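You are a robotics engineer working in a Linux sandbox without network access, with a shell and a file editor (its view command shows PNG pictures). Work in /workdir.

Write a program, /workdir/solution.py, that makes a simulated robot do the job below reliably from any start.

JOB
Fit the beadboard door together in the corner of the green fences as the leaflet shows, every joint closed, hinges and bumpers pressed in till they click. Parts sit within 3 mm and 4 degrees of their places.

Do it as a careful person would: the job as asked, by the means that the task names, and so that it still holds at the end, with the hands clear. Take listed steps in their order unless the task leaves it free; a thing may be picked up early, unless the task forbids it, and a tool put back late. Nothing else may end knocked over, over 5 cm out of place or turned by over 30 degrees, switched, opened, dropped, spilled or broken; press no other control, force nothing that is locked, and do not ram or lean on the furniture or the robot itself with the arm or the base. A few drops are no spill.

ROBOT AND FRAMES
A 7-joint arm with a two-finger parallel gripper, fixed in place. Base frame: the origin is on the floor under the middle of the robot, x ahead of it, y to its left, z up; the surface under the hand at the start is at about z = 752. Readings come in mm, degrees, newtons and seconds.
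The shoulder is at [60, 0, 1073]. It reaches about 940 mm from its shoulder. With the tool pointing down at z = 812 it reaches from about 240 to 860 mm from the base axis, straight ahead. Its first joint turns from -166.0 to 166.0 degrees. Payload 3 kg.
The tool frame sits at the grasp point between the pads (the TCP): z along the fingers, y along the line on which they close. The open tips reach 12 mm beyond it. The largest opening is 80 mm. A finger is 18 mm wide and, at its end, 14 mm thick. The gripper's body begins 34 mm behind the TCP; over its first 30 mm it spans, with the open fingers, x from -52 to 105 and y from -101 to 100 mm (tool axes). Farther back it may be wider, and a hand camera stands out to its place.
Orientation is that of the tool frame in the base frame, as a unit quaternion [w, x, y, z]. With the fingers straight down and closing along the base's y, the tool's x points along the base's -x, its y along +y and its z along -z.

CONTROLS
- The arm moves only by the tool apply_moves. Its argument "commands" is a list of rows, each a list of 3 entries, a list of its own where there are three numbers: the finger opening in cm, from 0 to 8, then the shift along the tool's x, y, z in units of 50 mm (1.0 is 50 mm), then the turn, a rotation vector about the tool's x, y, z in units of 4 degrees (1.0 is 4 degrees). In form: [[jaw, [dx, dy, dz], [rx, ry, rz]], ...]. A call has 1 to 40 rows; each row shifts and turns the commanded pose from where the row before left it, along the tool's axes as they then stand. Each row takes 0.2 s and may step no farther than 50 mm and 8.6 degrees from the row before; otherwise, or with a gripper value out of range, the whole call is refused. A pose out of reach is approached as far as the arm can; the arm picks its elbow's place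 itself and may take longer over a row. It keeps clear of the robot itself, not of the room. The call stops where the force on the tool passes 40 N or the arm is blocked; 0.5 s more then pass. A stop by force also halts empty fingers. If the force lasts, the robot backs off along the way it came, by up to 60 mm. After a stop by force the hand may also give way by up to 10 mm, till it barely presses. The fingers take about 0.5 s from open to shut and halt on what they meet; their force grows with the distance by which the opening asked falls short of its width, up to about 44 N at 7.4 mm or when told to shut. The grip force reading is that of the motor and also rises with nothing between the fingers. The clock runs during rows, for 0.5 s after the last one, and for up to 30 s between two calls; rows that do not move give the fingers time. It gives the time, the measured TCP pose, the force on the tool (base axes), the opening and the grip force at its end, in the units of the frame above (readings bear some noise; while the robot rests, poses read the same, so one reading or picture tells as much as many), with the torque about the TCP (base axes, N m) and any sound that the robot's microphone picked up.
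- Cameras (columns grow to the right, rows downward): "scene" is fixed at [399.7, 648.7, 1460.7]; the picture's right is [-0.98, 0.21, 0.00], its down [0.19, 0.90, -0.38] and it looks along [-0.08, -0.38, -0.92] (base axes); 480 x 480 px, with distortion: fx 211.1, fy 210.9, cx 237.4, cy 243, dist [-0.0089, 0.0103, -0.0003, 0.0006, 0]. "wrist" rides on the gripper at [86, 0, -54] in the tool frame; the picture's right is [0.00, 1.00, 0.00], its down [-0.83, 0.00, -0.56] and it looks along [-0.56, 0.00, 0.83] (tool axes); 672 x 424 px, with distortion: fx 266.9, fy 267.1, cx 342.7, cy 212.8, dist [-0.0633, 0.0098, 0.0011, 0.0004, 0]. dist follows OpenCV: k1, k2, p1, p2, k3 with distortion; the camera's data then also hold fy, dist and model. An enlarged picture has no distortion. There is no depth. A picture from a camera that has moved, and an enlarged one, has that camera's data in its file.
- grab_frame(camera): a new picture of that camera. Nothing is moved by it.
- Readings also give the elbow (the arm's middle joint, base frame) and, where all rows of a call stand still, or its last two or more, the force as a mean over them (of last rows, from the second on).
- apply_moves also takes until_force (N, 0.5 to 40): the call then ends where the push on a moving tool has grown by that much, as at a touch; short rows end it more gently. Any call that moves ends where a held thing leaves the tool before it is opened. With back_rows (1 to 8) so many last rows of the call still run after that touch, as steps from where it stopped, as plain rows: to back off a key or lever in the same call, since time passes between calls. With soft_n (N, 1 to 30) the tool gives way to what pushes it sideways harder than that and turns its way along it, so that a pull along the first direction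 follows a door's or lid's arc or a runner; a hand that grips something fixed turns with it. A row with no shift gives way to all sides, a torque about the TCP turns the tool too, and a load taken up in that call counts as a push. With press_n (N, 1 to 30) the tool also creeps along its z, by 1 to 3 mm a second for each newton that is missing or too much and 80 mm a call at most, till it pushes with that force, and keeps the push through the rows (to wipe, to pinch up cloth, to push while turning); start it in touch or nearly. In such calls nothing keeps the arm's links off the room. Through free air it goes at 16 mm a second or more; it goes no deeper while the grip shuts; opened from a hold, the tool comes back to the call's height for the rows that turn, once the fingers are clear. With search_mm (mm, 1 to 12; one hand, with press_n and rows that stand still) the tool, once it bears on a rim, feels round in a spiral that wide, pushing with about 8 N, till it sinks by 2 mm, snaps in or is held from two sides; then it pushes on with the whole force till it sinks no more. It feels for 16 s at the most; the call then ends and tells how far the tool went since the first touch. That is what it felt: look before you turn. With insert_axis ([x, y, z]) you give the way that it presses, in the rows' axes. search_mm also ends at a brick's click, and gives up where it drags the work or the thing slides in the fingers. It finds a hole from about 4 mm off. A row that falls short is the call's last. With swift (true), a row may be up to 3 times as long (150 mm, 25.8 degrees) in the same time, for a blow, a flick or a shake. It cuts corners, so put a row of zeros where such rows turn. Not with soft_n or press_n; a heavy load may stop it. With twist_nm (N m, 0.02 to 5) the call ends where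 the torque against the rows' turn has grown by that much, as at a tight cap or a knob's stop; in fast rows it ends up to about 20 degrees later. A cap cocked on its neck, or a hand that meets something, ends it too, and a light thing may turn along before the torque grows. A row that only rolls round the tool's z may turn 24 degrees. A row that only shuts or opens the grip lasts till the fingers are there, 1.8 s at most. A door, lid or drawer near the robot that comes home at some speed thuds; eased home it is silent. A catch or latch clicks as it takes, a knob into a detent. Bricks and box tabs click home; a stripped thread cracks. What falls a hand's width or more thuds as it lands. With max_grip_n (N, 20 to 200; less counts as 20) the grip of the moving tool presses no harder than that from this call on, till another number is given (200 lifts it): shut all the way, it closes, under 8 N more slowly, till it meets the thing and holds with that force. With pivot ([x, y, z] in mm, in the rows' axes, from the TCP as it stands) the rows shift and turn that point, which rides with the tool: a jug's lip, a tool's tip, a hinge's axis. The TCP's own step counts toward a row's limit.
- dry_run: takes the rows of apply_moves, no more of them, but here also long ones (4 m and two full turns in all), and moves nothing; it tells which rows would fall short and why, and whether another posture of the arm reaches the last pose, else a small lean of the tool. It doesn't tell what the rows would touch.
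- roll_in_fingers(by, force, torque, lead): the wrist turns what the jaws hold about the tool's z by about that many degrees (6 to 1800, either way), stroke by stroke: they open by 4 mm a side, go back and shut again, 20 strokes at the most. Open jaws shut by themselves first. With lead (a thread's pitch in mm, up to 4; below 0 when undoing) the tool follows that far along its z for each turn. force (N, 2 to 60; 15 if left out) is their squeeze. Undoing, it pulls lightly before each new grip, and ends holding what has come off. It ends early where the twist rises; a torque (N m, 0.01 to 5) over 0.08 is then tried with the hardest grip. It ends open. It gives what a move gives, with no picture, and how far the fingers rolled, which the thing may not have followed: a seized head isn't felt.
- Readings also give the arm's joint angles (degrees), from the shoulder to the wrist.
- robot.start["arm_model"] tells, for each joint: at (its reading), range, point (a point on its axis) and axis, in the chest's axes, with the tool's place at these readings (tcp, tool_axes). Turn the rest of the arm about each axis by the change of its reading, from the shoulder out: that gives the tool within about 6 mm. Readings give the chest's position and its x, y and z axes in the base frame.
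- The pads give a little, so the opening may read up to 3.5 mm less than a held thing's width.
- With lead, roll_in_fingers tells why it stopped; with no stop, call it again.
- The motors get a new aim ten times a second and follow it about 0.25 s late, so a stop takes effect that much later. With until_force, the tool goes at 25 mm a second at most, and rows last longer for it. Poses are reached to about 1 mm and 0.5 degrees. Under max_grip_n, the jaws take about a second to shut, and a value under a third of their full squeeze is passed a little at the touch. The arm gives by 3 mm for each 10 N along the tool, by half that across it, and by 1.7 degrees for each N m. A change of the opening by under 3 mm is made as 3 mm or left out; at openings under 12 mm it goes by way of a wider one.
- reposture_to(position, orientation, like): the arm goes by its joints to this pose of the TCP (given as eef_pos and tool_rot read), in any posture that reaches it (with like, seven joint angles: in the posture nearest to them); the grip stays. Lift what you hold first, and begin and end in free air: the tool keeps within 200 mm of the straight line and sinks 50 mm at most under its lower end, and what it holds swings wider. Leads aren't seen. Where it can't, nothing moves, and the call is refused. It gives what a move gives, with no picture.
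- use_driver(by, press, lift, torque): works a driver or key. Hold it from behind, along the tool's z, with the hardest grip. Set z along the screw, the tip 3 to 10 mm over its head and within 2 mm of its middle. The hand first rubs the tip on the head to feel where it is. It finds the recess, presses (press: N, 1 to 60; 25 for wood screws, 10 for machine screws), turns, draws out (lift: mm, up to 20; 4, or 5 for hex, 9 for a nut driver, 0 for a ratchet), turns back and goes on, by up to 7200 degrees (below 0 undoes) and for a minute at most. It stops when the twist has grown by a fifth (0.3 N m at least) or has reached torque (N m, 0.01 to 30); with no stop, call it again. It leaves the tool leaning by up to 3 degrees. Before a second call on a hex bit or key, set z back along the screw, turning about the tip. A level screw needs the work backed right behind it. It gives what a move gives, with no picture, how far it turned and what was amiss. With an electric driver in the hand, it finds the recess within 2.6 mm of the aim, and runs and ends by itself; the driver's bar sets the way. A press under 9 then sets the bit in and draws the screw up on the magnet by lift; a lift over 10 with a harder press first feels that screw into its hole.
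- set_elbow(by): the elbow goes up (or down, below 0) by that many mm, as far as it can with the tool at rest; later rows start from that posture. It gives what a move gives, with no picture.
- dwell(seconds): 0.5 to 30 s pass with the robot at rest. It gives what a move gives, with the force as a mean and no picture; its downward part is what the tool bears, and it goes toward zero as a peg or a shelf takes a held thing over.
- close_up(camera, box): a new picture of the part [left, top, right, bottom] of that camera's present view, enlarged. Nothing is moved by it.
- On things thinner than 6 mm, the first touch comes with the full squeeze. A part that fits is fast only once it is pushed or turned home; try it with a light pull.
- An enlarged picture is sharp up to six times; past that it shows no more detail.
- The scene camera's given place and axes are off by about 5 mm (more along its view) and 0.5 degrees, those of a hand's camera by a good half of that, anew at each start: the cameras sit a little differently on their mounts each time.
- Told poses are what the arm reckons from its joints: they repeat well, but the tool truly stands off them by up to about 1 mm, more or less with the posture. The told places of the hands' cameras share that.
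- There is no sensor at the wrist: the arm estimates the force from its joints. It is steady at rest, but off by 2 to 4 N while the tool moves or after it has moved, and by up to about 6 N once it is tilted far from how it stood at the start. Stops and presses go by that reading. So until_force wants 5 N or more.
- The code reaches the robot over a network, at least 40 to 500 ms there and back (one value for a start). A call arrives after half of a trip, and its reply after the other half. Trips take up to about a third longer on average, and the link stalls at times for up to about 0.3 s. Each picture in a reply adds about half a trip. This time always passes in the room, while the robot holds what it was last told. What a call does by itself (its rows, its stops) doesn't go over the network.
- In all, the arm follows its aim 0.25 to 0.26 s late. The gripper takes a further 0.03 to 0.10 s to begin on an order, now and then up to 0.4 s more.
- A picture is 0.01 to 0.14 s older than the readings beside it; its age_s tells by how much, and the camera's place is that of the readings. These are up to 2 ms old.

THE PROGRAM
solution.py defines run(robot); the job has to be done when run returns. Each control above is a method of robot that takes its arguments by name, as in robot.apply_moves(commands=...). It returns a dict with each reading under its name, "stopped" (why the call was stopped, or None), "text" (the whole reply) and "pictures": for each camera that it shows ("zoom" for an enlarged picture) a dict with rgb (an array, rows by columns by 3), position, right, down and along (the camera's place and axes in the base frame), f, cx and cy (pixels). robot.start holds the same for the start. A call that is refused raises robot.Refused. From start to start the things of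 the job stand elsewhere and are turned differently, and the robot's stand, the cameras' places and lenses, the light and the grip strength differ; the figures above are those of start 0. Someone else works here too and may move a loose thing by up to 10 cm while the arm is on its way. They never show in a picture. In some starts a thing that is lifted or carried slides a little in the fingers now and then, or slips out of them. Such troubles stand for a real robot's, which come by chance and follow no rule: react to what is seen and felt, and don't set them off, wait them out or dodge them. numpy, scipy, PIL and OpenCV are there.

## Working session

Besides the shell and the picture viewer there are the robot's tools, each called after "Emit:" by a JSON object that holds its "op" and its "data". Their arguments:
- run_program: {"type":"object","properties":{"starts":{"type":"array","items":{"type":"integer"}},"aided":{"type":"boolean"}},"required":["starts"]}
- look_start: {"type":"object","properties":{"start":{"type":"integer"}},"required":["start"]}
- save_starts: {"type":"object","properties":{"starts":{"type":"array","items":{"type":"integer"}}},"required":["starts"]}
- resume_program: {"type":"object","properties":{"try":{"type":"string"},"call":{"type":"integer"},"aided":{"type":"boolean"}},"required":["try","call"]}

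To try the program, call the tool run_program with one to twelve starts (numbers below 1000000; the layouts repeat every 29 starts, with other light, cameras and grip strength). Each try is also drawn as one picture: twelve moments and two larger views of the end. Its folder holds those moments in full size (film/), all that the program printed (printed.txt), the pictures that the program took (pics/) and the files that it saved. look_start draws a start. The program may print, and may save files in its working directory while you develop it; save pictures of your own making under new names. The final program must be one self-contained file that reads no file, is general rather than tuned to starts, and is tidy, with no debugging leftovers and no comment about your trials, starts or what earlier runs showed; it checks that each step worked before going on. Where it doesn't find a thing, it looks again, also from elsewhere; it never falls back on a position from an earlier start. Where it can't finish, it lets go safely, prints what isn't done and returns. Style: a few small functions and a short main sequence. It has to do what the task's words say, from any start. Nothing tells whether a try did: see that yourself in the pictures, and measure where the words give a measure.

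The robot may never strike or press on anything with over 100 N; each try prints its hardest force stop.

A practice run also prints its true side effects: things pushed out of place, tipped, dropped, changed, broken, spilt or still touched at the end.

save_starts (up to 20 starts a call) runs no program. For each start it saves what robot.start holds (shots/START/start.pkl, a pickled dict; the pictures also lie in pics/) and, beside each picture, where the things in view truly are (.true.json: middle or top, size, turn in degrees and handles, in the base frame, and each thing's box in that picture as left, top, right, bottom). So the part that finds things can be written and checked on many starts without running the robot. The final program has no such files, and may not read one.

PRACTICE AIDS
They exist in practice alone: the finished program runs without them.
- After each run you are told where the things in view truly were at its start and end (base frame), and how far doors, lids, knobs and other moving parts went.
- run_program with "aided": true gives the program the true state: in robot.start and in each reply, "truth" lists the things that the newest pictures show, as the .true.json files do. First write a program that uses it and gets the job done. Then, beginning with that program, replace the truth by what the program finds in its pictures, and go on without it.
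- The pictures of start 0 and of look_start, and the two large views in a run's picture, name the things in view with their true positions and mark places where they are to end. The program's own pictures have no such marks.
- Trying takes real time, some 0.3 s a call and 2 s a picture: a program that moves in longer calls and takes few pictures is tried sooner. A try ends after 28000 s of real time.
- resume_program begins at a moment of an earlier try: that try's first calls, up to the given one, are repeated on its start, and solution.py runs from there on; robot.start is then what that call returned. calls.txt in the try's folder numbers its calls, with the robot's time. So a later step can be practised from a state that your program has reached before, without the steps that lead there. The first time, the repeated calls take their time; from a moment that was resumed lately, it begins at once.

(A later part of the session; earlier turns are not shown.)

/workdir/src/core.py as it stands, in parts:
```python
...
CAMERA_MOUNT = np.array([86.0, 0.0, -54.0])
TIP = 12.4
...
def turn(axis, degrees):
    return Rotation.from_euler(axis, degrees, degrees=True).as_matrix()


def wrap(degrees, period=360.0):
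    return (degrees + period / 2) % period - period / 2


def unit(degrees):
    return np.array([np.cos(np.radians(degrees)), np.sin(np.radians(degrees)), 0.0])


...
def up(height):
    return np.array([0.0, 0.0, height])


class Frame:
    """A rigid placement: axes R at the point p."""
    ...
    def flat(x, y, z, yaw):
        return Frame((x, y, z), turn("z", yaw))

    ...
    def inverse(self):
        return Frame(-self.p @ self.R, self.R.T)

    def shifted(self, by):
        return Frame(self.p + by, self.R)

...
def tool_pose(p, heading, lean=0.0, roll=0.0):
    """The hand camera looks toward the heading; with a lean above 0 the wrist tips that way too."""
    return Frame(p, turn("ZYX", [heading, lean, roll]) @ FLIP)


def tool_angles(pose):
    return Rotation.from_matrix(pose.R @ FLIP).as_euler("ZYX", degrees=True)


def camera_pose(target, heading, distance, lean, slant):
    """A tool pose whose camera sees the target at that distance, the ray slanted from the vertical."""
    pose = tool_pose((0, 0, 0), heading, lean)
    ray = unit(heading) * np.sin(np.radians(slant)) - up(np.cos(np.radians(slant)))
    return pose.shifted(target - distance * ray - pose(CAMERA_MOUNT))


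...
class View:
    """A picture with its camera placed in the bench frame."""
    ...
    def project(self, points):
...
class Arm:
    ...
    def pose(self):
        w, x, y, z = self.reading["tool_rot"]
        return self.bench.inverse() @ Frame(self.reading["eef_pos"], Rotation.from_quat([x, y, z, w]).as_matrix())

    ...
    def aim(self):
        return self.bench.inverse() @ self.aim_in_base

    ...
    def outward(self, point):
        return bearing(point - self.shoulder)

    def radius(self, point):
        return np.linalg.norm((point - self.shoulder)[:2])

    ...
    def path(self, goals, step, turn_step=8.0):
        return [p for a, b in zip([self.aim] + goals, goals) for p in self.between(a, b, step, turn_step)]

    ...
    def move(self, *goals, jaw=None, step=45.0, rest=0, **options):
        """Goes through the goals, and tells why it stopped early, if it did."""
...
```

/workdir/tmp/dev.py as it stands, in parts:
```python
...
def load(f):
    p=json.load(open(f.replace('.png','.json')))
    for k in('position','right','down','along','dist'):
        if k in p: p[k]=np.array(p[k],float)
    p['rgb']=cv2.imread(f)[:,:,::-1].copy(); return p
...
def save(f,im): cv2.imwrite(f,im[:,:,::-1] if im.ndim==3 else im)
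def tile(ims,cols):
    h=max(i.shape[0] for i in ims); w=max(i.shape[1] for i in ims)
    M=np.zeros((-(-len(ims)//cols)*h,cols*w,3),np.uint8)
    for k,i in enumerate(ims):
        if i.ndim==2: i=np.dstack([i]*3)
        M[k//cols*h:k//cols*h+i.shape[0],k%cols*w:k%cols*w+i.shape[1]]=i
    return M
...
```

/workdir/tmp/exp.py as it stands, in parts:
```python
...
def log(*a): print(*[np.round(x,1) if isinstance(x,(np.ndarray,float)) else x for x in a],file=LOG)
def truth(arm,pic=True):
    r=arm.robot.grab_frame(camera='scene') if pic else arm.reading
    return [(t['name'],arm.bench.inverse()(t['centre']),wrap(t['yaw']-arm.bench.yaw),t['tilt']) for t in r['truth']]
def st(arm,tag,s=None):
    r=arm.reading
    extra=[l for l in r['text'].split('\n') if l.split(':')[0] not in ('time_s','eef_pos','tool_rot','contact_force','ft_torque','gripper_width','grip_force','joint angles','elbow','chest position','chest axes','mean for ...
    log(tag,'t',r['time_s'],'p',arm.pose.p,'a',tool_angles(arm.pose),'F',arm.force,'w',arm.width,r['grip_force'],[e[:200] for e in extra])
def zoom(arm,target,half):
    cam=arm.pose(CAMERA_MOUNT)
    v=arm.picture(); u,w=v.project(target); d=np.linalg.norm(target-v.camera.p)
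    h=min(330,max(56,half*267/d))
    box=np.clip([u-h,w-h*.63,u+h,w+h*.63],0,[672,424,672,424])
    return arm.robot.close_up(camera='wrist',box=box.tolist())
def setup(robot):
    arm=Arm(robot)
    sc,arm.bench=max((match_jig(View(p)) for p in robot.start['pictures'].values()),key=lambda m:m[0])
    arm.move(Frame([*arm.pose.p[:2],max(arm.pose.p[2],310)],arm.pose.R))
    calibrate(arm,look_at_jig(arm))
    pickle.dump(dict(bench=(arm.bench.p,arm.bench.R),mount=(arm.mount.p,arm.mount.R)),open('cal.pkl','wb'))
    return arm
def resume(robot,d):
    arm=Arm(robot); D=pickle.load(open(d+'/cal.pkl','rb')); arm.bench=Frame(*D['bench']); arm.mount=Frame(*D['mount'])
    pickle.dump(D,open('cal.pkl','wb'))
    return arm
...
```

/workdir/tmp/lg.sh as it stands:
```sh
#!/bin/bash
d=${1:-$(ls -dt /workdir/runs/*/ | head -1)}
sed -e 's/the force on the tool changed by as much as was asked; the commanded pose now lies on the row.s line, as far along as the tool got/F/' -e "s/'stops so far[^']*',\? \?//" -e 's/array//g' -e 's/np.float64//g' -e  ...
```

View /workdir/tmp/m1.png

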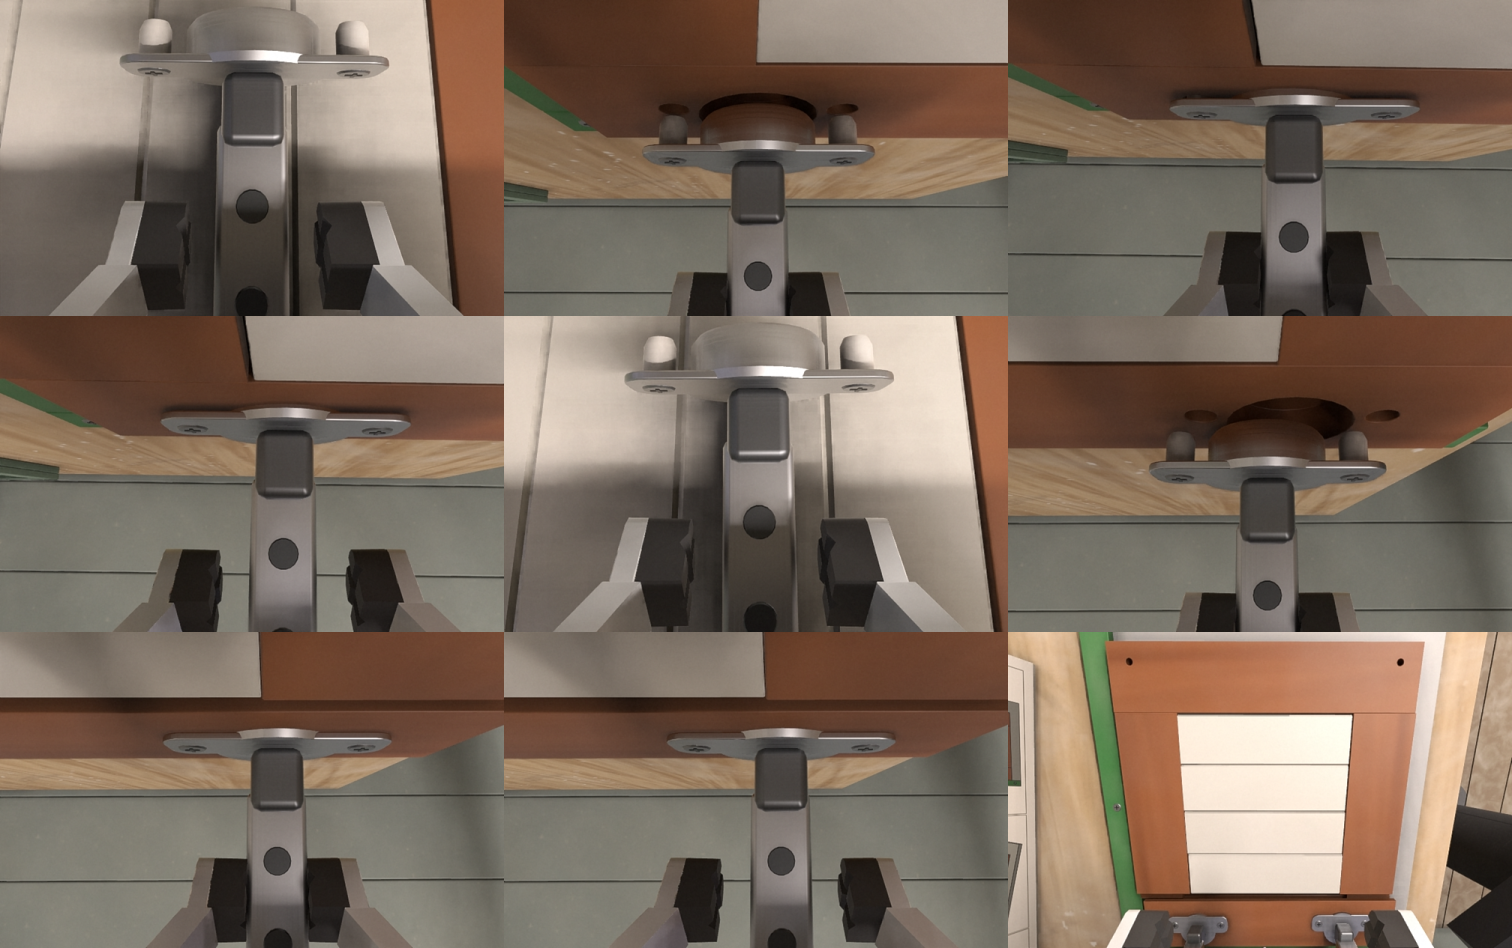

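```bash
cd /workdir && cat >> tmp/exp.py <<'E'
def lying(x,y,z,yaw):
    return Frame((x,y,z+19.3),turn('z',yaw)@turn('y',92.4)@turn('z',180))
def find(arm,name,near):
    T=[t for t in truth(arm)+[(t['name'],arm.bench.inverse()(t['centre']),wrap(t['yaw']-arm.bench.yaw),t['tilt']) for t in arm.robot.grab_frame(camera='wrist')['truth']] if t[0]==name]
    return min(T,key=lambda t:np.linalg.norm(t[1][:2]-near)) if T else None
E
cat > solution.py <<'E'
exec(open('/workdir/tmp/exp.py').read())
def bumper(arm,near,hole):
    arm.move(camera_pose(np.array([*near,0]),arm.outward(np.array([*near,0])),250,-5,24),jaw=40)
    t=find(arm,'door bumper',near); log(t)
    g=t[1]*(1,1,0)-3*unit(t[2])
    d=min((0,180),key=lambda d:abs(wrap(t[2]+d-arm.outward(g)-45)))
    a=tool_pose(g+up(13.6),t[2]+d,0); b=tool_pose((262,-130,31+13.6),180+d,0)
    arm.move(a.shifted(up(60)),jaw=26); arm.move(a.shifted(up(8))); arm.move(a,step=3,until_force=8)
    arm.move(jaw=0,rest=5); log('w',arm.width)
    arm.move(a.shifted(up(60)),b.shifted(up(30)),step=30); arm.move(b.shifted(up(3))); arm.move(b.shifted(up(-1)),step=1,until_force=6)
    arm.move(jaw=24,rest=3); arm.move(b.shifted(up(50)))
    t=find(arm,'door bumper',(262,-130)); log('staged',t)
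    head=t[1]*(1,1,0)-3.25*unit(t[2])+up(37.5)
    a=tool_pose(head-7.95*unit(t[2])+up(7.7),t[2]+180,62)
    arm.move(a.shifted(up(50))); arm.move(a.shifted(up(6)),rest=1); zoom(arm,head,30); log(find(arm,'door bumper',(262,-130)))
    s=arm.move(a.shifted(up(-4)),step=.7,until_force=5); st(arm,'at',s); log('dz',arm.pose.p-a.p)
    arm.move(arm.aim.shifted(up(.7)),rest=1)
    arm.move(jaw=0,rest=5); log('w',arm.width); zoom(arm,head,30)
    H=Frame(head,turn('z',t[2])@turn('y',-90))  # z opposite to the stem
    G=H.inverse()@arm.pose
    b=Frame.flat(*hole,31+4.75,90)@G
    b=Frame.flat(*hole,31+4.75,90+90-tool_angles(b)[0])@G
    log('place',b.p,tool_angles(b))
    arm.move(a.shifted(up(50)),b.shifted(up(40)),step=30)
    arm.move(b.shifted(up(9)),rest=2); st(arm,'hover'); zoom(arm,np.array([*hole,36]),30)
    s=arm.move(b.shifted(up(-2)),step=.7,until_force=6); st(arm,'touch',s); log('depth',(arm.pose.p-b.p))
    zoom(arm,np.array([*hole,36]),30)
    arm.move(jaw=24,rest=4); zoom(arm,np.array([*hole,36]),30); log(find(arm,'door bumper',hole))
    arm.move(arm.aim.shifted(up(30)))
    c=tool_pose((*hole,31+9.5+TIP),90)
    arm.move(c.shifted(up(15)),jaw=0,rest=3)
    arm.move(c.shifted(up(8)))
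    s=arm.move(c.shifted(up(-14)),step=1,until_force=30); st(arm,'press',s); log('depth',(arm.pose.p-c.p))
    arm.move(c.shifted(up(30)),jaw=50,rest=3); zoom(arm,np.array([*hole,36]),30); log(find(arm,'door bumper',hole))
def hinge(arm,near,cup):
    arm.move(camera_pose(np.array([*near,0]),arm.outward(np.array([*near,0])),300,-5,24),jaw=40)
    t=find(arm,'press-in hinge',near); log(t)
    g=t[1]*(1,1,0)+12*unit(t[2])
    a=tool_pose(g+up(14.5),t[2]+180,-10); b=tool_pose((170,-150,31+14.5),90,-10)
    arm.move(a.shifted(up(60)),jaw=34); arm.move(a.shifted(up(8))); arm.move(a,step=3,until_force=8)
    arm.move(jaw=0,rest=5); log('w',arm.width)
    arm.move(a.shifted(up(60)),b.shifted(up(30)),step=30); arm.move(b.shifted(up(3))); arm.move(b.shifted(up(-2)),step=1,until_force=6)
    arm.move(jaw=30,rest=3); arm.move(b.shifted(up(50)))
    t=find(arm,'press-in hinge',(170,-140)); log('staged',t)
    H=lying(*(t[1]-29*unit(t[2]))[:2],31,t[2])
    a=tool_pose(H((0,0,45))*(1,1,0)+up(31+16),t[2],48)
    arm.move(a.shifted(up(60))); arm.move(a.shifted(up(8)),rest=1); arm.move(a,step=3,until_force=8)
    arm.move(jaw=0,rest=5); log('w',arm.width)
    G=H.inverse()@arm.pose
    b=Frame((22.5,cup,31))@G
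    arm.move(a.shifted(up(110)),b.shifted(up(70)+[60,0,0]),b.shifted(up(25)),step=30)
    for off in [(-3,0),(-2,0),(-1,0),(0,3),(0,2),(0,1),(3,0),(2,0),(0,-3),(0,-2),(0,-1),(1,0),(0,0)]:
        c=b.shifted([*off,0])
        arm.move(c.shifted(up(14.5)),rest=1); p=arm.pose.p-b.p
        s=arm.move(c.shifted(up(6)),step=1,until_force=7); log(off,p,'depth',(arm.pose.p-b.p),arm.force)
        if off!=(0,0): arm.move(c.shifted(up(15)))
    s=arm.move(b.shifted(up(-12)),step=1.5,until_force=30); st(arm,'press',s); log('depth',(arm.pose.p-b.p))
    arm.move(jaw=36,rest=4); log(find(arm,'press-in hinge',(22,cup)),find(arm,'hinge stile',(22,cup)))
    arm.move(arm.aim.shifted([40,0,20]),arm.aim.shifted([80,0,100]))
def run(robot):
    arm=resume(robot,'/workdir/runs/010_start0')
    B=arm.bench.inverse()
    bumper(arm,B((795,-215,0))[:2],(265.7,-19.5))
    bumper(arm,(580,-40),(265.7,-243.5))
    hinge(arm,B((826,-149,0))[:2],-55)
E
```

```text
(no output)
```

Emit:
{"op": "resume_program", "data": {"try": "runs/013_start0", "call": 200, "aided": true}}

```text
start 0: the program ran to its end; ended at 565 s after 156 calls; force stops 0; side effects: none; picture: runs/015_start0/film.png
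truly, at the start (base frame, mm): hinge stile middle [286.0, 387.0, 749.0], turned -45.0 degrees; closing stile middle [625.0, 96.0, 749.0], turned 138.0 degrees; door rail middle [195.0, 455.0, 749.0], turned -44.0 degrees; door rail middle [659.0, -7.0, 749.0], turned 131.0 degrees; beadboard slat middle [175.0, 625.0, 746.0], turned -148.0 degrees; beadboard slat middle [725.0, -64.0, 746.0], turned -40.0 degrees; beadboard slat middle [332.0, 691.0, 746.0], turned 140.0 degrees; beadboard slat middle [-7.0, 600.0, 746.0], turned -44.0 degrees; press-in hinge middle [826.0, -149.0, 758.0], turned -141.0 degrees; press-in hinge middle [837.0, 89.0, 758.0], turned -154.0 degrees; door bumper middle [795.0, -215.0, 746.0], turned 113.0 degrees; door leaflet middle [690.0, 557.0, 873.0], turned -56.0 degrees
truly, at the end (base frame, mm): hinge stile middle [397.0, 359.0, 761.0], turned -45.0 degrees; closing stile middle [558.0, 199.0, 761.0], turned 135.0 degrees; door rail middle [550.0, 352.0, 761.0], turned -135.0 degrees; door rail middle [405.0, 207.0, 761.0], turned 45.0 degrees; beadboard slat middle [462.0, 295.0, 765.0], turned -45.0 degrees; beadboard slat middle [492.0, 265.0, 765.0], turned -45.0 degrees; beadboard slat middle [522.0, 235.0, 765.0], turned -45.0 degrees; beadboard slat middle [432.0, 325.0, 765.0], turned -45.0 degrees; press-in hinge middle [447.0, 415.0, 801.0], turned -45.0 degrees; press-in hinge middle [837.0, 89.0, 758.0], turned -154.0 degrees; door leaflet middle [690.0, 557.0, 873.0], turned -56.0 degrees
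```

```bash
cd /workdir && cat > tmp/zs.py <<'E'
import sys; sys.path.insert(0,'/workdir/tmp')
from dev import *
import os
d=sorted(glob.glob('/workdir/runs/*'))[-1] if len(sys.argv)<4 else sys.argv[3]
fs=sorted(glob.glob(d+'/pics/*zoom.png'))[-int(sys.argv[1]):]
c=int(sys.argv[2]); w=1512//c
save('/workdir/tmp/m1.png',tile([cv2.resize(cv2.imread(f)[:,:,::-1],(w,int(w*.628)),interpolation=cv2.INTER_AREA) for f in fs],c))
E
bash tmp/lg.sh | cut -c1-230; python3 tmp/zs.py 12 4
```

```text
('door bumper', ([ 714.38661768, -258.13910245, 6.21228701]), (157.77431610622216), 90)
w 11.3
staged ('door bumper', ([ 258.80483895, -129.77149406, 37.21228701]), (-90.22568389377784), 90)
('door bumper', ([ 259.51472548, -129.067178 , 37.21228701]), (-90.22568389377784), 90)
at t 383.2 p [ 258.9 -117. 54.6] a [90. 60.9 0.1] F [-1.7 0.1 3.5] w 24.6 0.1 ["stopped in row 3: F"]
dz [0. 1.5 9.4]
w 0.0
place [265.3 -37.9 44.7] [ 90. -28.2 -0.2]
hover t 391.1 p [265. -39.1 51.8] a [ 90. -27.4 -0.2] F [-1.8 0.8 2.3] w 0.0 29.2 []
touch t 394.7 p [265.3 -39.4 46.3] a [ 90. -27.4 -0.2] F [-1.8 0.8 3.9] w 0.0 29.7 ["stopped in row 13: F"]
depth [ 0. -1.4 1.6]
('door bumper', ([ 259.51472548, -129.067178 , 37.21228701]), (-90.22568389377784), 90)
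press t 406.7 p [265.7 -19.5 43.6] a [89.8 -0.2 -0.1] F [-2.6 -2.5 12.5] w 0.0 33.8 []
depth [ 0. 0. -9.3]
None
('door bumper', ([622.6894016 , -20.89530261, 6.21228701]), (46.77431610622216), 90)
!!STOP the pose was not reached t 413.9 p [601.4 -32.4 116.1] a [46.8 -2.1 0.1] F [-0.5 1.3 0.7] w 25.7 0.1 ['out of reach, approached as far as the arm can: row 2 (row 2: the arm is stretched; short by 7.0 mm and 0.0 degrees)']
 joints [11.6, 80.8, -41.8, 25.0, 42.2, 78.3, -7.2] [386.0, 10.9, 1063.2]
!!STOP the pose was not reached t 415.7 p [602. -33.8 112.2] a [46.9 -2.1 0.1] F [-0.8 1.2 0.3] w 25.7 0.1 ['out of reach, approached as far as the arm can: row 1 (row 1: the arm is stretched; short by 29.0 mm and 1.0 degrees)']
 joints [8.9, 81.3, -33.7, 22.1, 34.1, 78.2, -5.6] [386.0, 5.2, 1053.0]
!!STOP the pose was not reached t 417.5 p [602.6 -34.1 101.7] a [46.9 -2.1 0.1] F [-0.4 0.6 -0.4] w 25.7 0.1 ['out of reach, approached as far as the arm can: row 5 (row 5: the arm is stretched; short by 4.0 mm and 0.0 degrees)']
 joints [3.7, 75.4, -6.8, 31.0, 7.0, 71.7, -2.2] [386.2, 11.9, 1073.9]
w 0.0
!!STOP the pose was not reached t 420.2 p [602.8 -33.9 101.3] a [46.8 -2.1 0.1] F [-1.1 0.9 -0.3] w 0.0 33.6 ['out of reach, approached as far as the arm can: row 1 (row 1: the arm is stretched; short by 17.0 mm and 1.0 degrees)']
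 joints [3.6, 76.3, -6.7, 29.3, 6.9, 72.5, -2.0] [386.1, 11.1, 1068.0]
staged ('door bumper', ([ 222.69532387, -141.65016911, 37.21228701]), (-143.22568389377784), 89)
('door bumper', ([ 222.69532387, -141.65016911, 37.21228701]), (-142.22568389377784), 89)
at t 437.4 p [ 231.6 -134.7 54.5] a [36.6 60.7 0.1] F [-1.4 0.9 3.1] w 24.2 0.0 ["stopped in row 4: F"]
dz [-0.1 0.3 9.3]
w 0.0
place [ 265.6 -261. 44.2] [ 90. -28.6 0.3]
hover t 445.8 p [ 266.1 -261. 53.4] a [ 89.8 -27.8 1. ] F [-0.3 0.6 2.5] w 0.0 34.0 []
touch t 450.4 p [ 265.9 -261.5 45. ] a [ 89.8 -27.8 1. ] F [-0.5 0.4 3.8] w 0.0 33.9 ["stopped in row 18: F"]
depth [ 0.4 -0.5 0.8]
('door bumper', ([622.6894016 , -20.89530261, 6.21228701]), (46.77431610622216), 90)
press t 462.7 p [ 265.6 -242.9 43.5] a [90. -0.1 0.2] F [-1.4 -3.4 15.5] w 0.0 33.8 []
depth [-0.1 0.6 -9.4]
('door bumper', ([ 222.69532387, -141.65016911, 37.21228701]), (-143.22568389377784), 89)
('press-in hinge', ([ 689.90824011, -189.45279354, 18.21228701]), (-96.22568389377784), 92)
w 17.6
staged ('press-in hinge', ([ 169.68222333, -136.49156743, 49.21228701]), (-89.22568389377784), 92)
w 17.6
(-3, 0) [-2.5 -0.1 13.7] depth [-2.4 0.1 11. ] [-0.8 1.6 1.5]
(-2, 0) [-2.4 0.1 14.5] depth [-1.9 -0.4 11. ] [-1.3 2.4 0.2]
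(-1, 0) [-0.7 0.3 14.8] depth [-1. 0.3 10.8] [-1.3 2.3 -0.3]
(0, 3) [-0.3 3.1 14.7] depth [-0. 2.8 10.8] [-1.6 1.6 1.2]
(0, 2) [ 0.2 2. 14.5] depth [ 0.4 2.1 10.2] [-1.1 1.1 0.3]
(0, 1) [-0.7 1.3 14.7] depth [-0.2 1. 10. ] [-1. 1.4 0.6]
(3, 0) [ 3.1 0.1 14.6] depth [ 3.2 -0. 10.9] [-1.3 1.6 0.4]
(2, 0) [ 1.5 0.3 14.9] depth [1.7 0.2 5.8] [-1.4 1.3 0.2]
(0, -3) [-0.1 -2.8 14.5] depth [-0.3 -2.7 11.1] [-1.3 1.6 1.5]
(0, -2) [ 0.4 -2.1 14.7] depth [-0.1 -1.6 11. ] [-1.8 1.8 1.5]
(0, -1) [ 0.2 -1.4 14.9] depth [ 0.5 -1.7 10.1] [-1.3 1.8 1.1]
(1, 0) [ 1.1 -0. 14.9] depth [0.9 0.2 5.9] [-1. 2.4 0.2]
(0, 0) [ 0.6 0.1 14.9] depth [0.3 0.1 6.8] [-1.3 1.9 0.2]
 SOUND ['heard: snap']
press t 561.2 p [ 22. -56.1 76.5] a [179.9 -44.4 0.2] F [-0.9 1.9 0.6] w 17.6 43.7 ['heard: snap', "stopped in row 14: F"]
depth [1.1 0.3 0.2]
('press-in hinge', ([ 23.62698664, -56.01257741, 61.21228701]), (-0.22568389377784115), 0) ('hinge stile', ([ 27.57435953, -130.98202617, 21.21228701]), (-0.22568389377784115), 0)
```

View /workdir/tmp/m1.png

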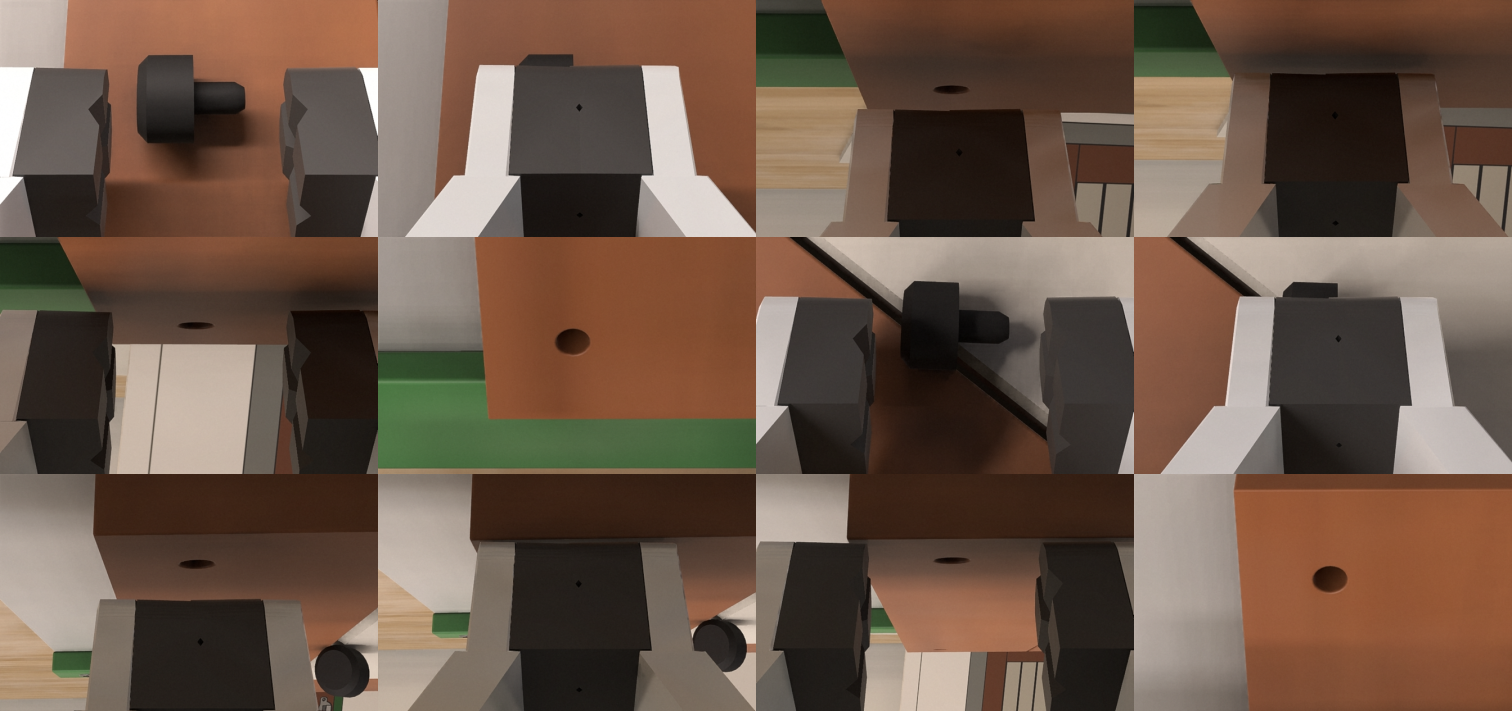

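```bash
cd /workdir && python3 - <<'E'
s=open('solution.py').read()
s=s.replace("a=tool_pose(g+up(13.6),t[2]+d,0); b=tool_pose((262,-130,31+13.6),180+d,0)","L=-25*(arm.radius(g)>790); z=15.8 if L else 13.6; g=g-(3 if L else 0)*unit(t[2]+d); a=tool_pose(g+up(z),t[2]+d,L); b=tool_pose((262,-130,31+z),180+d,L)")
s=s.replace("log('staged',t)\n    head=","log('staged',t); t=(0,t[1],180)\n    head=")
s=s.replace("for off in [(-3,0),(-2,0),(-1,0),(0,3),(0,2),(0,1),(3,0),(2,0),(0,-3),(0,-2),(0,-1),(1,0),(0,0)]:","for off in [OFF]:")
s=s.replace("def hinge(arm,near,cup):","def hinge(arm,near,cup,OFF):")
s=s.replace("""        if off!=(0,0): arm.move(c.shifted(up(15)))
    s=arm.move(b.shifted(up(-12)),step=1.5,until_force=30); st(arm,'press',s); log('depth',(arm.pose.p-b.p))""","""    ax=(arm.aim.R.T@[0,0,-1.]).tolist()
    s=arm.move(rest=10,press_n=28,search_mm=5,insert_axis=ax); st(arm,'search',s); log('depth',(arm.pose.p-b.p))
    arm.aim_in_base=arm.bench@arm.pose""")
s=s.replace("hinge(arm,B((826,-149,0))[:2],-55)","hinge(arm,B((826,-149,0))[:2],-55,(-1,2))\n    hinge(arm,B((837,89,0))[:2],-205,(3,-1.5))")
open('solution.py','w').write(s)
E
```

```text
(no output)
```

Emit:
{"op": "resume_program", "data": {"try": "runs/013_start0", "call": 200, "aided": true}}

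```text
start 0: the program ran to its end; ended at 586 s after 148 calls; force stops 0; side effects: none; picture: runs/016_start0/film.png
truly, at the start (base frame, mm): hinge stile middle [286.0, 387.0, 749.0], turned -45.0 degrees; closing stile middle [625.0, 96.0, 749.0], turned 138.0 degrees; door rail middle [195.0, 455.0, 749.0], turned -44.0 degrees; door rail middle [659.0, -7.0, 749.0], turned 131.0 degrees; beadboard slat middle [175.0, 625.0, 746.0], turned -148.0 degrees; beadboard slat middle [725.0, -64.0, 746.0], turned -40.0 degrees; beadboard slat middle [332.0, 691.0, 746.0], turned 140.0 degrees; beadboard slat middle [-7.0, 600.0, 746.0], turned -44.0 degrees; press-in hinge middle [826.0, -149.0, 758.0], turned -141.0 degrees; press-in hinge middle [837.0, 89.0, 758.0], turned -154.0 degrees; door bumper middle [795.0, -215.0, 746.0], turned 113.0 degrees; door leaflet middle [690.0, 557.0, 873.0], turned -56.0 degrees
truly, at the end (base frame, mm): hinge stile middle [401.0, 356.0, 761.0], turned -44.0 degrees; closing stile middle [561.0, 195.0, 761.0], turned 136.0 degrees; door rail middle [552.0, 349.0, 761.0], turned -134.0 degrees; door rail middle [409.0, 199.0, 761.0], turned 47.0 degrees; beadboard slat middle [465.0, 290.0, 765.0], turned -44.0 degrees; beadboard slat middle [496.0, 260.0, 765.0], turned -44.0 degrees; beadboard slat middle [526.0, 230.0, 765.0], turned -44.0 degrees; beadboard slat middle [435.0, 319.0, 765.0], turned -44.0 degrees; press-in hinge middle [450.0, 412.0, 801.0], turned -44.0 degrees; press-in hinge middle [345.0, 305.0, 802.0], turned -45.0 degrees; door bumper middle [493.0, 105.0, 771.0], turned -119.0 degrees; door leaflet middle [690.0, 557.0, 873.0], turned -56.0 degrees
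```

```bash
cd /workdir && bash tmp/lg.sh | cut -c1-260; python3 tmp/zs.py 12 4
```

```text
('door bumper', ([ 714.38661768, -258.13910245, 6.21228701]), (157.77431610622216), 90)
w 11.3
staged ('door bumper', ([ 259.50915501, -130.48138059, 37.21228701]), (-90.22568389377784), 90)
('door bumper', ([ 259.50915501, -130.48138059, 37.21228701]), (-90.22568389377784), 90)
at t 387.3 p [ 271.2 -129.9 45. ] a [ 0.1 62.1 0.1] F [-2.2 1.4 1.1] w 24.6 0.2 ["stopped in row 14: F"]
dz [ 0.5 0.6 -0.2]
w 11.3
place [265.9 -26.8 43.4] [ 90. -27.9 0. ]
hover t 396.3 p [265.3 -27. 52.2] a [ 90.2 -27.8 -0.5] F [-1.1 -0.2 2.8] w 11.3 44.5 []
touch t 400.3 p [265.8 -27.5 46.2] a [ 90. -27.6 0. ] F [-1.3 -0.3 4. ] w 11.3 44.0 ["stopped in row 15: F"]
depth [-0.1 -0.7 2.8]
('door bumper', ([266.30477806, -20.90574686, 33.21228701]), (-75.22568389377784), 0)
 SOUND ['heard: snap']
press t 412.8 p [266.4 -18.7 52.2] a [90.1 -0.2 -0.2] F [-1.3 -0.4 5.9] w 0.0 32.2 ['heard: snap', "stopped in row 25: F"]
depth [ 0.7 0.8 -0.7]
('door bumper', ([266.31034853, -19.49154427, 31.21228701]), (-75.22568389377784), 0)
('door bumper', ([622.6894016 , -20.89530261, 6.21228701]), (46.77431610622216), 90)
w 11.3
staged ('door bumper', ([ 255.97086329, -131.17455571, 37.21228701]), (-90.22568389377784), 90)
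('door bumper', ([ 255.97086329, -131.17455571, 37.21228701]), (-90.22568389377784), 90)
at t 445.3 p [ 267.1 -131.1 45. ] a [-0.2 61.8 -0.1] F [-1.1 1.8 2.1] w 24.6 0.0 ["stopped in row 16: F"]
dz [-0. 0.1 -0.2]
w 11.3
place [ 265.7 -251.9 43.6] [ 90. -28.2 0.1]
hover t 454.1 p [ 265.8 -252. 51.9] a [ 90.2 -28.2 0.2] F [-1.1 1.3 2.7] w 11.3 43.7 []
touch t 457.3 p [ 266.1 -251.8 46.4] a [ 90.2 -28.2 0.2] F [-1.3 0.3 2.7] w 11.3 44.6 ["stopped in row 11: F"]
depth [0.4 0.1 2.8]
('door bumper', ([ 265.42464387, -244.34975632, 33.21228701]), (-75.22568389377784), 0)
 SOUND ['heard: snap']
press t 468.7 p [ 265.8 -243.1 52.3] a [89.7 0. -0.1] F [-0.8 1.6 2.3] w 0.0 31.9 ['heard: snap', "stopped in row 21: F"]
depth [ 0.1 0.4 -0.6]
('door bumper', ([ 266.1345304 , -243.64544026, 31.21228701]), (-75.22568389377784), 0)
('press-in hinge', ([ 689.90824011, -189.45279354, 18.21228701]), (-96.22568389377784), 92)
w 17.6
staged ('press-in hinge', ([ 170.38653939, -137.20145396, 49.21228701]), (-90.22568389377784), 92)
w 17.6
(-1, 2) [-1.1 2. 14.7] depth [-0.8 1.6 11.4] [-0.8 1.3 2.3]
!!STOP stopped in row 10: it sank and bears again, or is held from two sides; the commanded pose is now the measured one t 520.1 p [ 22.7 -56.6 76.9] a [-179.8 -44.3 0.7] F [-2.8 1.4 0.5] w 17.6 43.9 ['the tool went since the first touch: [-0.2, -4.1, -10.8]',
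 joints [-26.6, 69.1, 64.6, 117.0, -26.1, 43.3, -89.0] [368.9, -71.0, 1152.2]
 SOUND ['heard: snap']
search t 520.1 p [ 22.7 -56.6 76.9] a [-179.8 -44.3 0.7] F [-2.8 1.4 0.5] w 17.6 43.9 ['the tool went since the first touch: [-0.2, -4.1, -10.8]', 'heard: snap', 'stopped in row 10: it sank and bears again, or is held from two sides; the commanded pose is now 
depth [ 1.8 -1.4 0.5]
('press-in hinge', ([ 24.3313027 , -56.72246394, 61.21228701]), (0.7743161062221589), 0) ('hinge stile', ([ 28.27867559, -131.6919127 , 21.21228701]), (-0.22568389377784115), 0)
('press-in hinge', ([530.08976944, -12.7523226 , 18.21228701]), (-109.22568389377784), 92)
w 17.6
staged ('press-in hinge', ([ 169.68222333, -136.49156743, 49.21228701]), (-90.22568389377784), 92)
w 17.6
(3, -1.5) [ 3.1 -1.3 14. ] depth [ 2.1 -1.5 9.7] [-2. 0.6 2.7]
!!STOP the pose was not reached t 581.4 p [ 27. -205.2 77.7] a [ 1.798e+02 -4.510e+01 -1.000e-01] F [-6.1 2.1 7.6] w 17.6 44.2 ['the tool went since the first touch: [2.5, -1.1, -0.2]']
 joints [-47.6, 60.3, 66.1, 145.6, -27.7, 33.0, -92.3] [312.0, -163.9, 1201.0]
search t 581.4 p [ 27. -205.2 77.7] a [ 1.798e+02 -4.510e+01 -1.000e-01] F [-6.1 2.1 7.6] w 17.6 44.2 ['the tool went since the first touch: [2.5, -1.1, -0.2]']
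depth [ 5.9 -0.4 1.4]
('press-in hinge', ([ 28.69332723, -205.94033399, 62.21228701]), (-0.22568389377784115), 0) ('hinge stile', ([ 32.52685383, -130.29442151, 21.21228701]), (0.7743161062221589), 0)
```

View /workdir/tmp/m1.png

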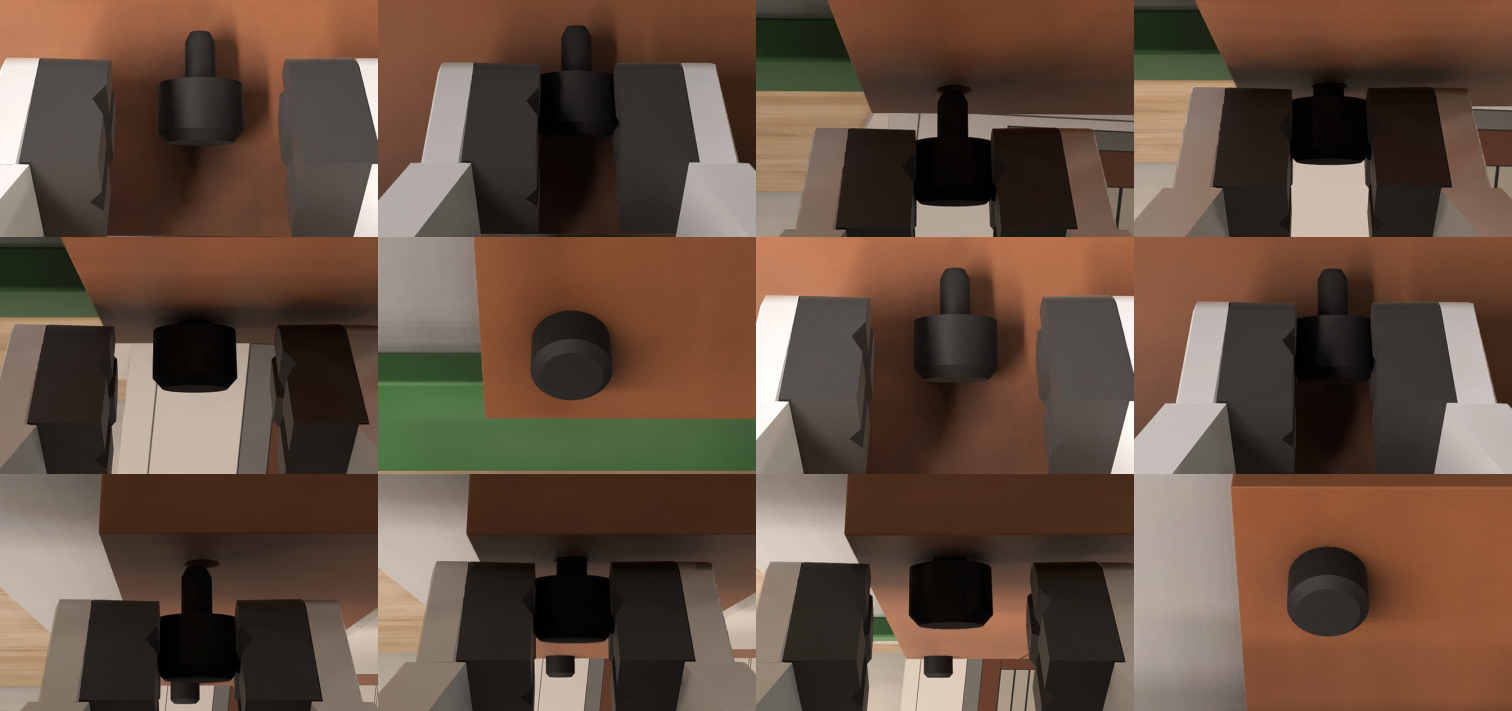

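```bash
cd /workdir && python3 - <<'E'
import pickle,numpy as np
for s in range(0,29,4):
    st=pickle.load(open(f'shots/{s}/start.pkl','rb')); print(st['chest position'],st['arm_model']['point'][0],st['pictures']['wrist']['f'],st['pictures']['wrist']['cx'])
E
cat > solution.py <<'E'
exec(open('/workdir/tmp/exp.py').read())
def lane(x,y,heading=180,lean=22,z=390):
    p=tool_pose((0,0,0),heading,lean); return p.shifted(np.array([x,y,z])-p(CAMERA_MOUNT))
def run(robot):
    arm=setup(robot); pics=[]; T={}
    def keep(tag,r,k):
        pics.append((tag,r['pictures'][k],arm.width,(arm.pose.p,arm.pose.R),r['truth']))
        for t in r['truth']: T[(t['name'],tuple(t['centre']))]=t
    arm.move(lane(100,-230,90,-5),rest=2); keep('leaflet',robot.grab_frame(camera='wrist'),'wrist')
    for x in (-280,-65,150,375,600):
        arm.move(lane(x,-110),rest=2); keep('survey',robot.grab_frame(camera='wrist'),'wrist')
        v=View(pics[-1][1],arm.bench,arm.mount)
        for t in list(T.values()):
            p=arm.bench.inverse()(t['centre'])
            if t['name']=='door leaflet' or min((-280,-65,150,375,600),key=lambda X:abs(X-40-p[0]))!=x or t['name']=='beadboard slat': continue
            u,w=v.project(p); h=np.clip(267/np.linalg.norm(p-v.camera.p)*(100 if 'press' in t['name'] or 'bump' in t['name'] else 230),56,336)
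            u=np.clip(u,h,672-h); w=np.clip(w,h*.63,424-h*.63)
            keep(t['name'],robot.close_up(camera='wrist',box=[u-h,w-h*.63,u+h,w+h*.63]),'zoom')
    pickle.dump(dict(bench=(arm.bench.p,arm.bench.R),mount=(arm.mount.p,arm.mount.R),pics=pics,truth=list(T.values())),open('data.pkl','wb'))
E
```

```text
[-0.0, -0.2, 1072.8] [60.0, 0.0, 0.0] 266.9 342.7
[-0.2, -0.0, 1072.9] [60.0, 0.0, 0.0] 266.9 342.7
[-0.1, -0.0, 1072.9] [60.0, 0.0, 0.0] 266.9 342.7
[-0.1, -0.0, 1073.0] [60.0, 0.0, 0.0] 266.9 342.7
[-0.1, -0.1, 1072.9] [60.0, 0.0, 0.0] 266.9 342.7
[-0.1, 0.0, 1073.0] [60.0, 0.0, 0.0] 266.9 342.7
[-0.2, 0.0, 1073.2] [60.0, 0.0, 0.0] 266.9 342.7
[0.1, 0.1, 1073.0] [60.0, 0.0, 0.0] 266.9 342.7
```

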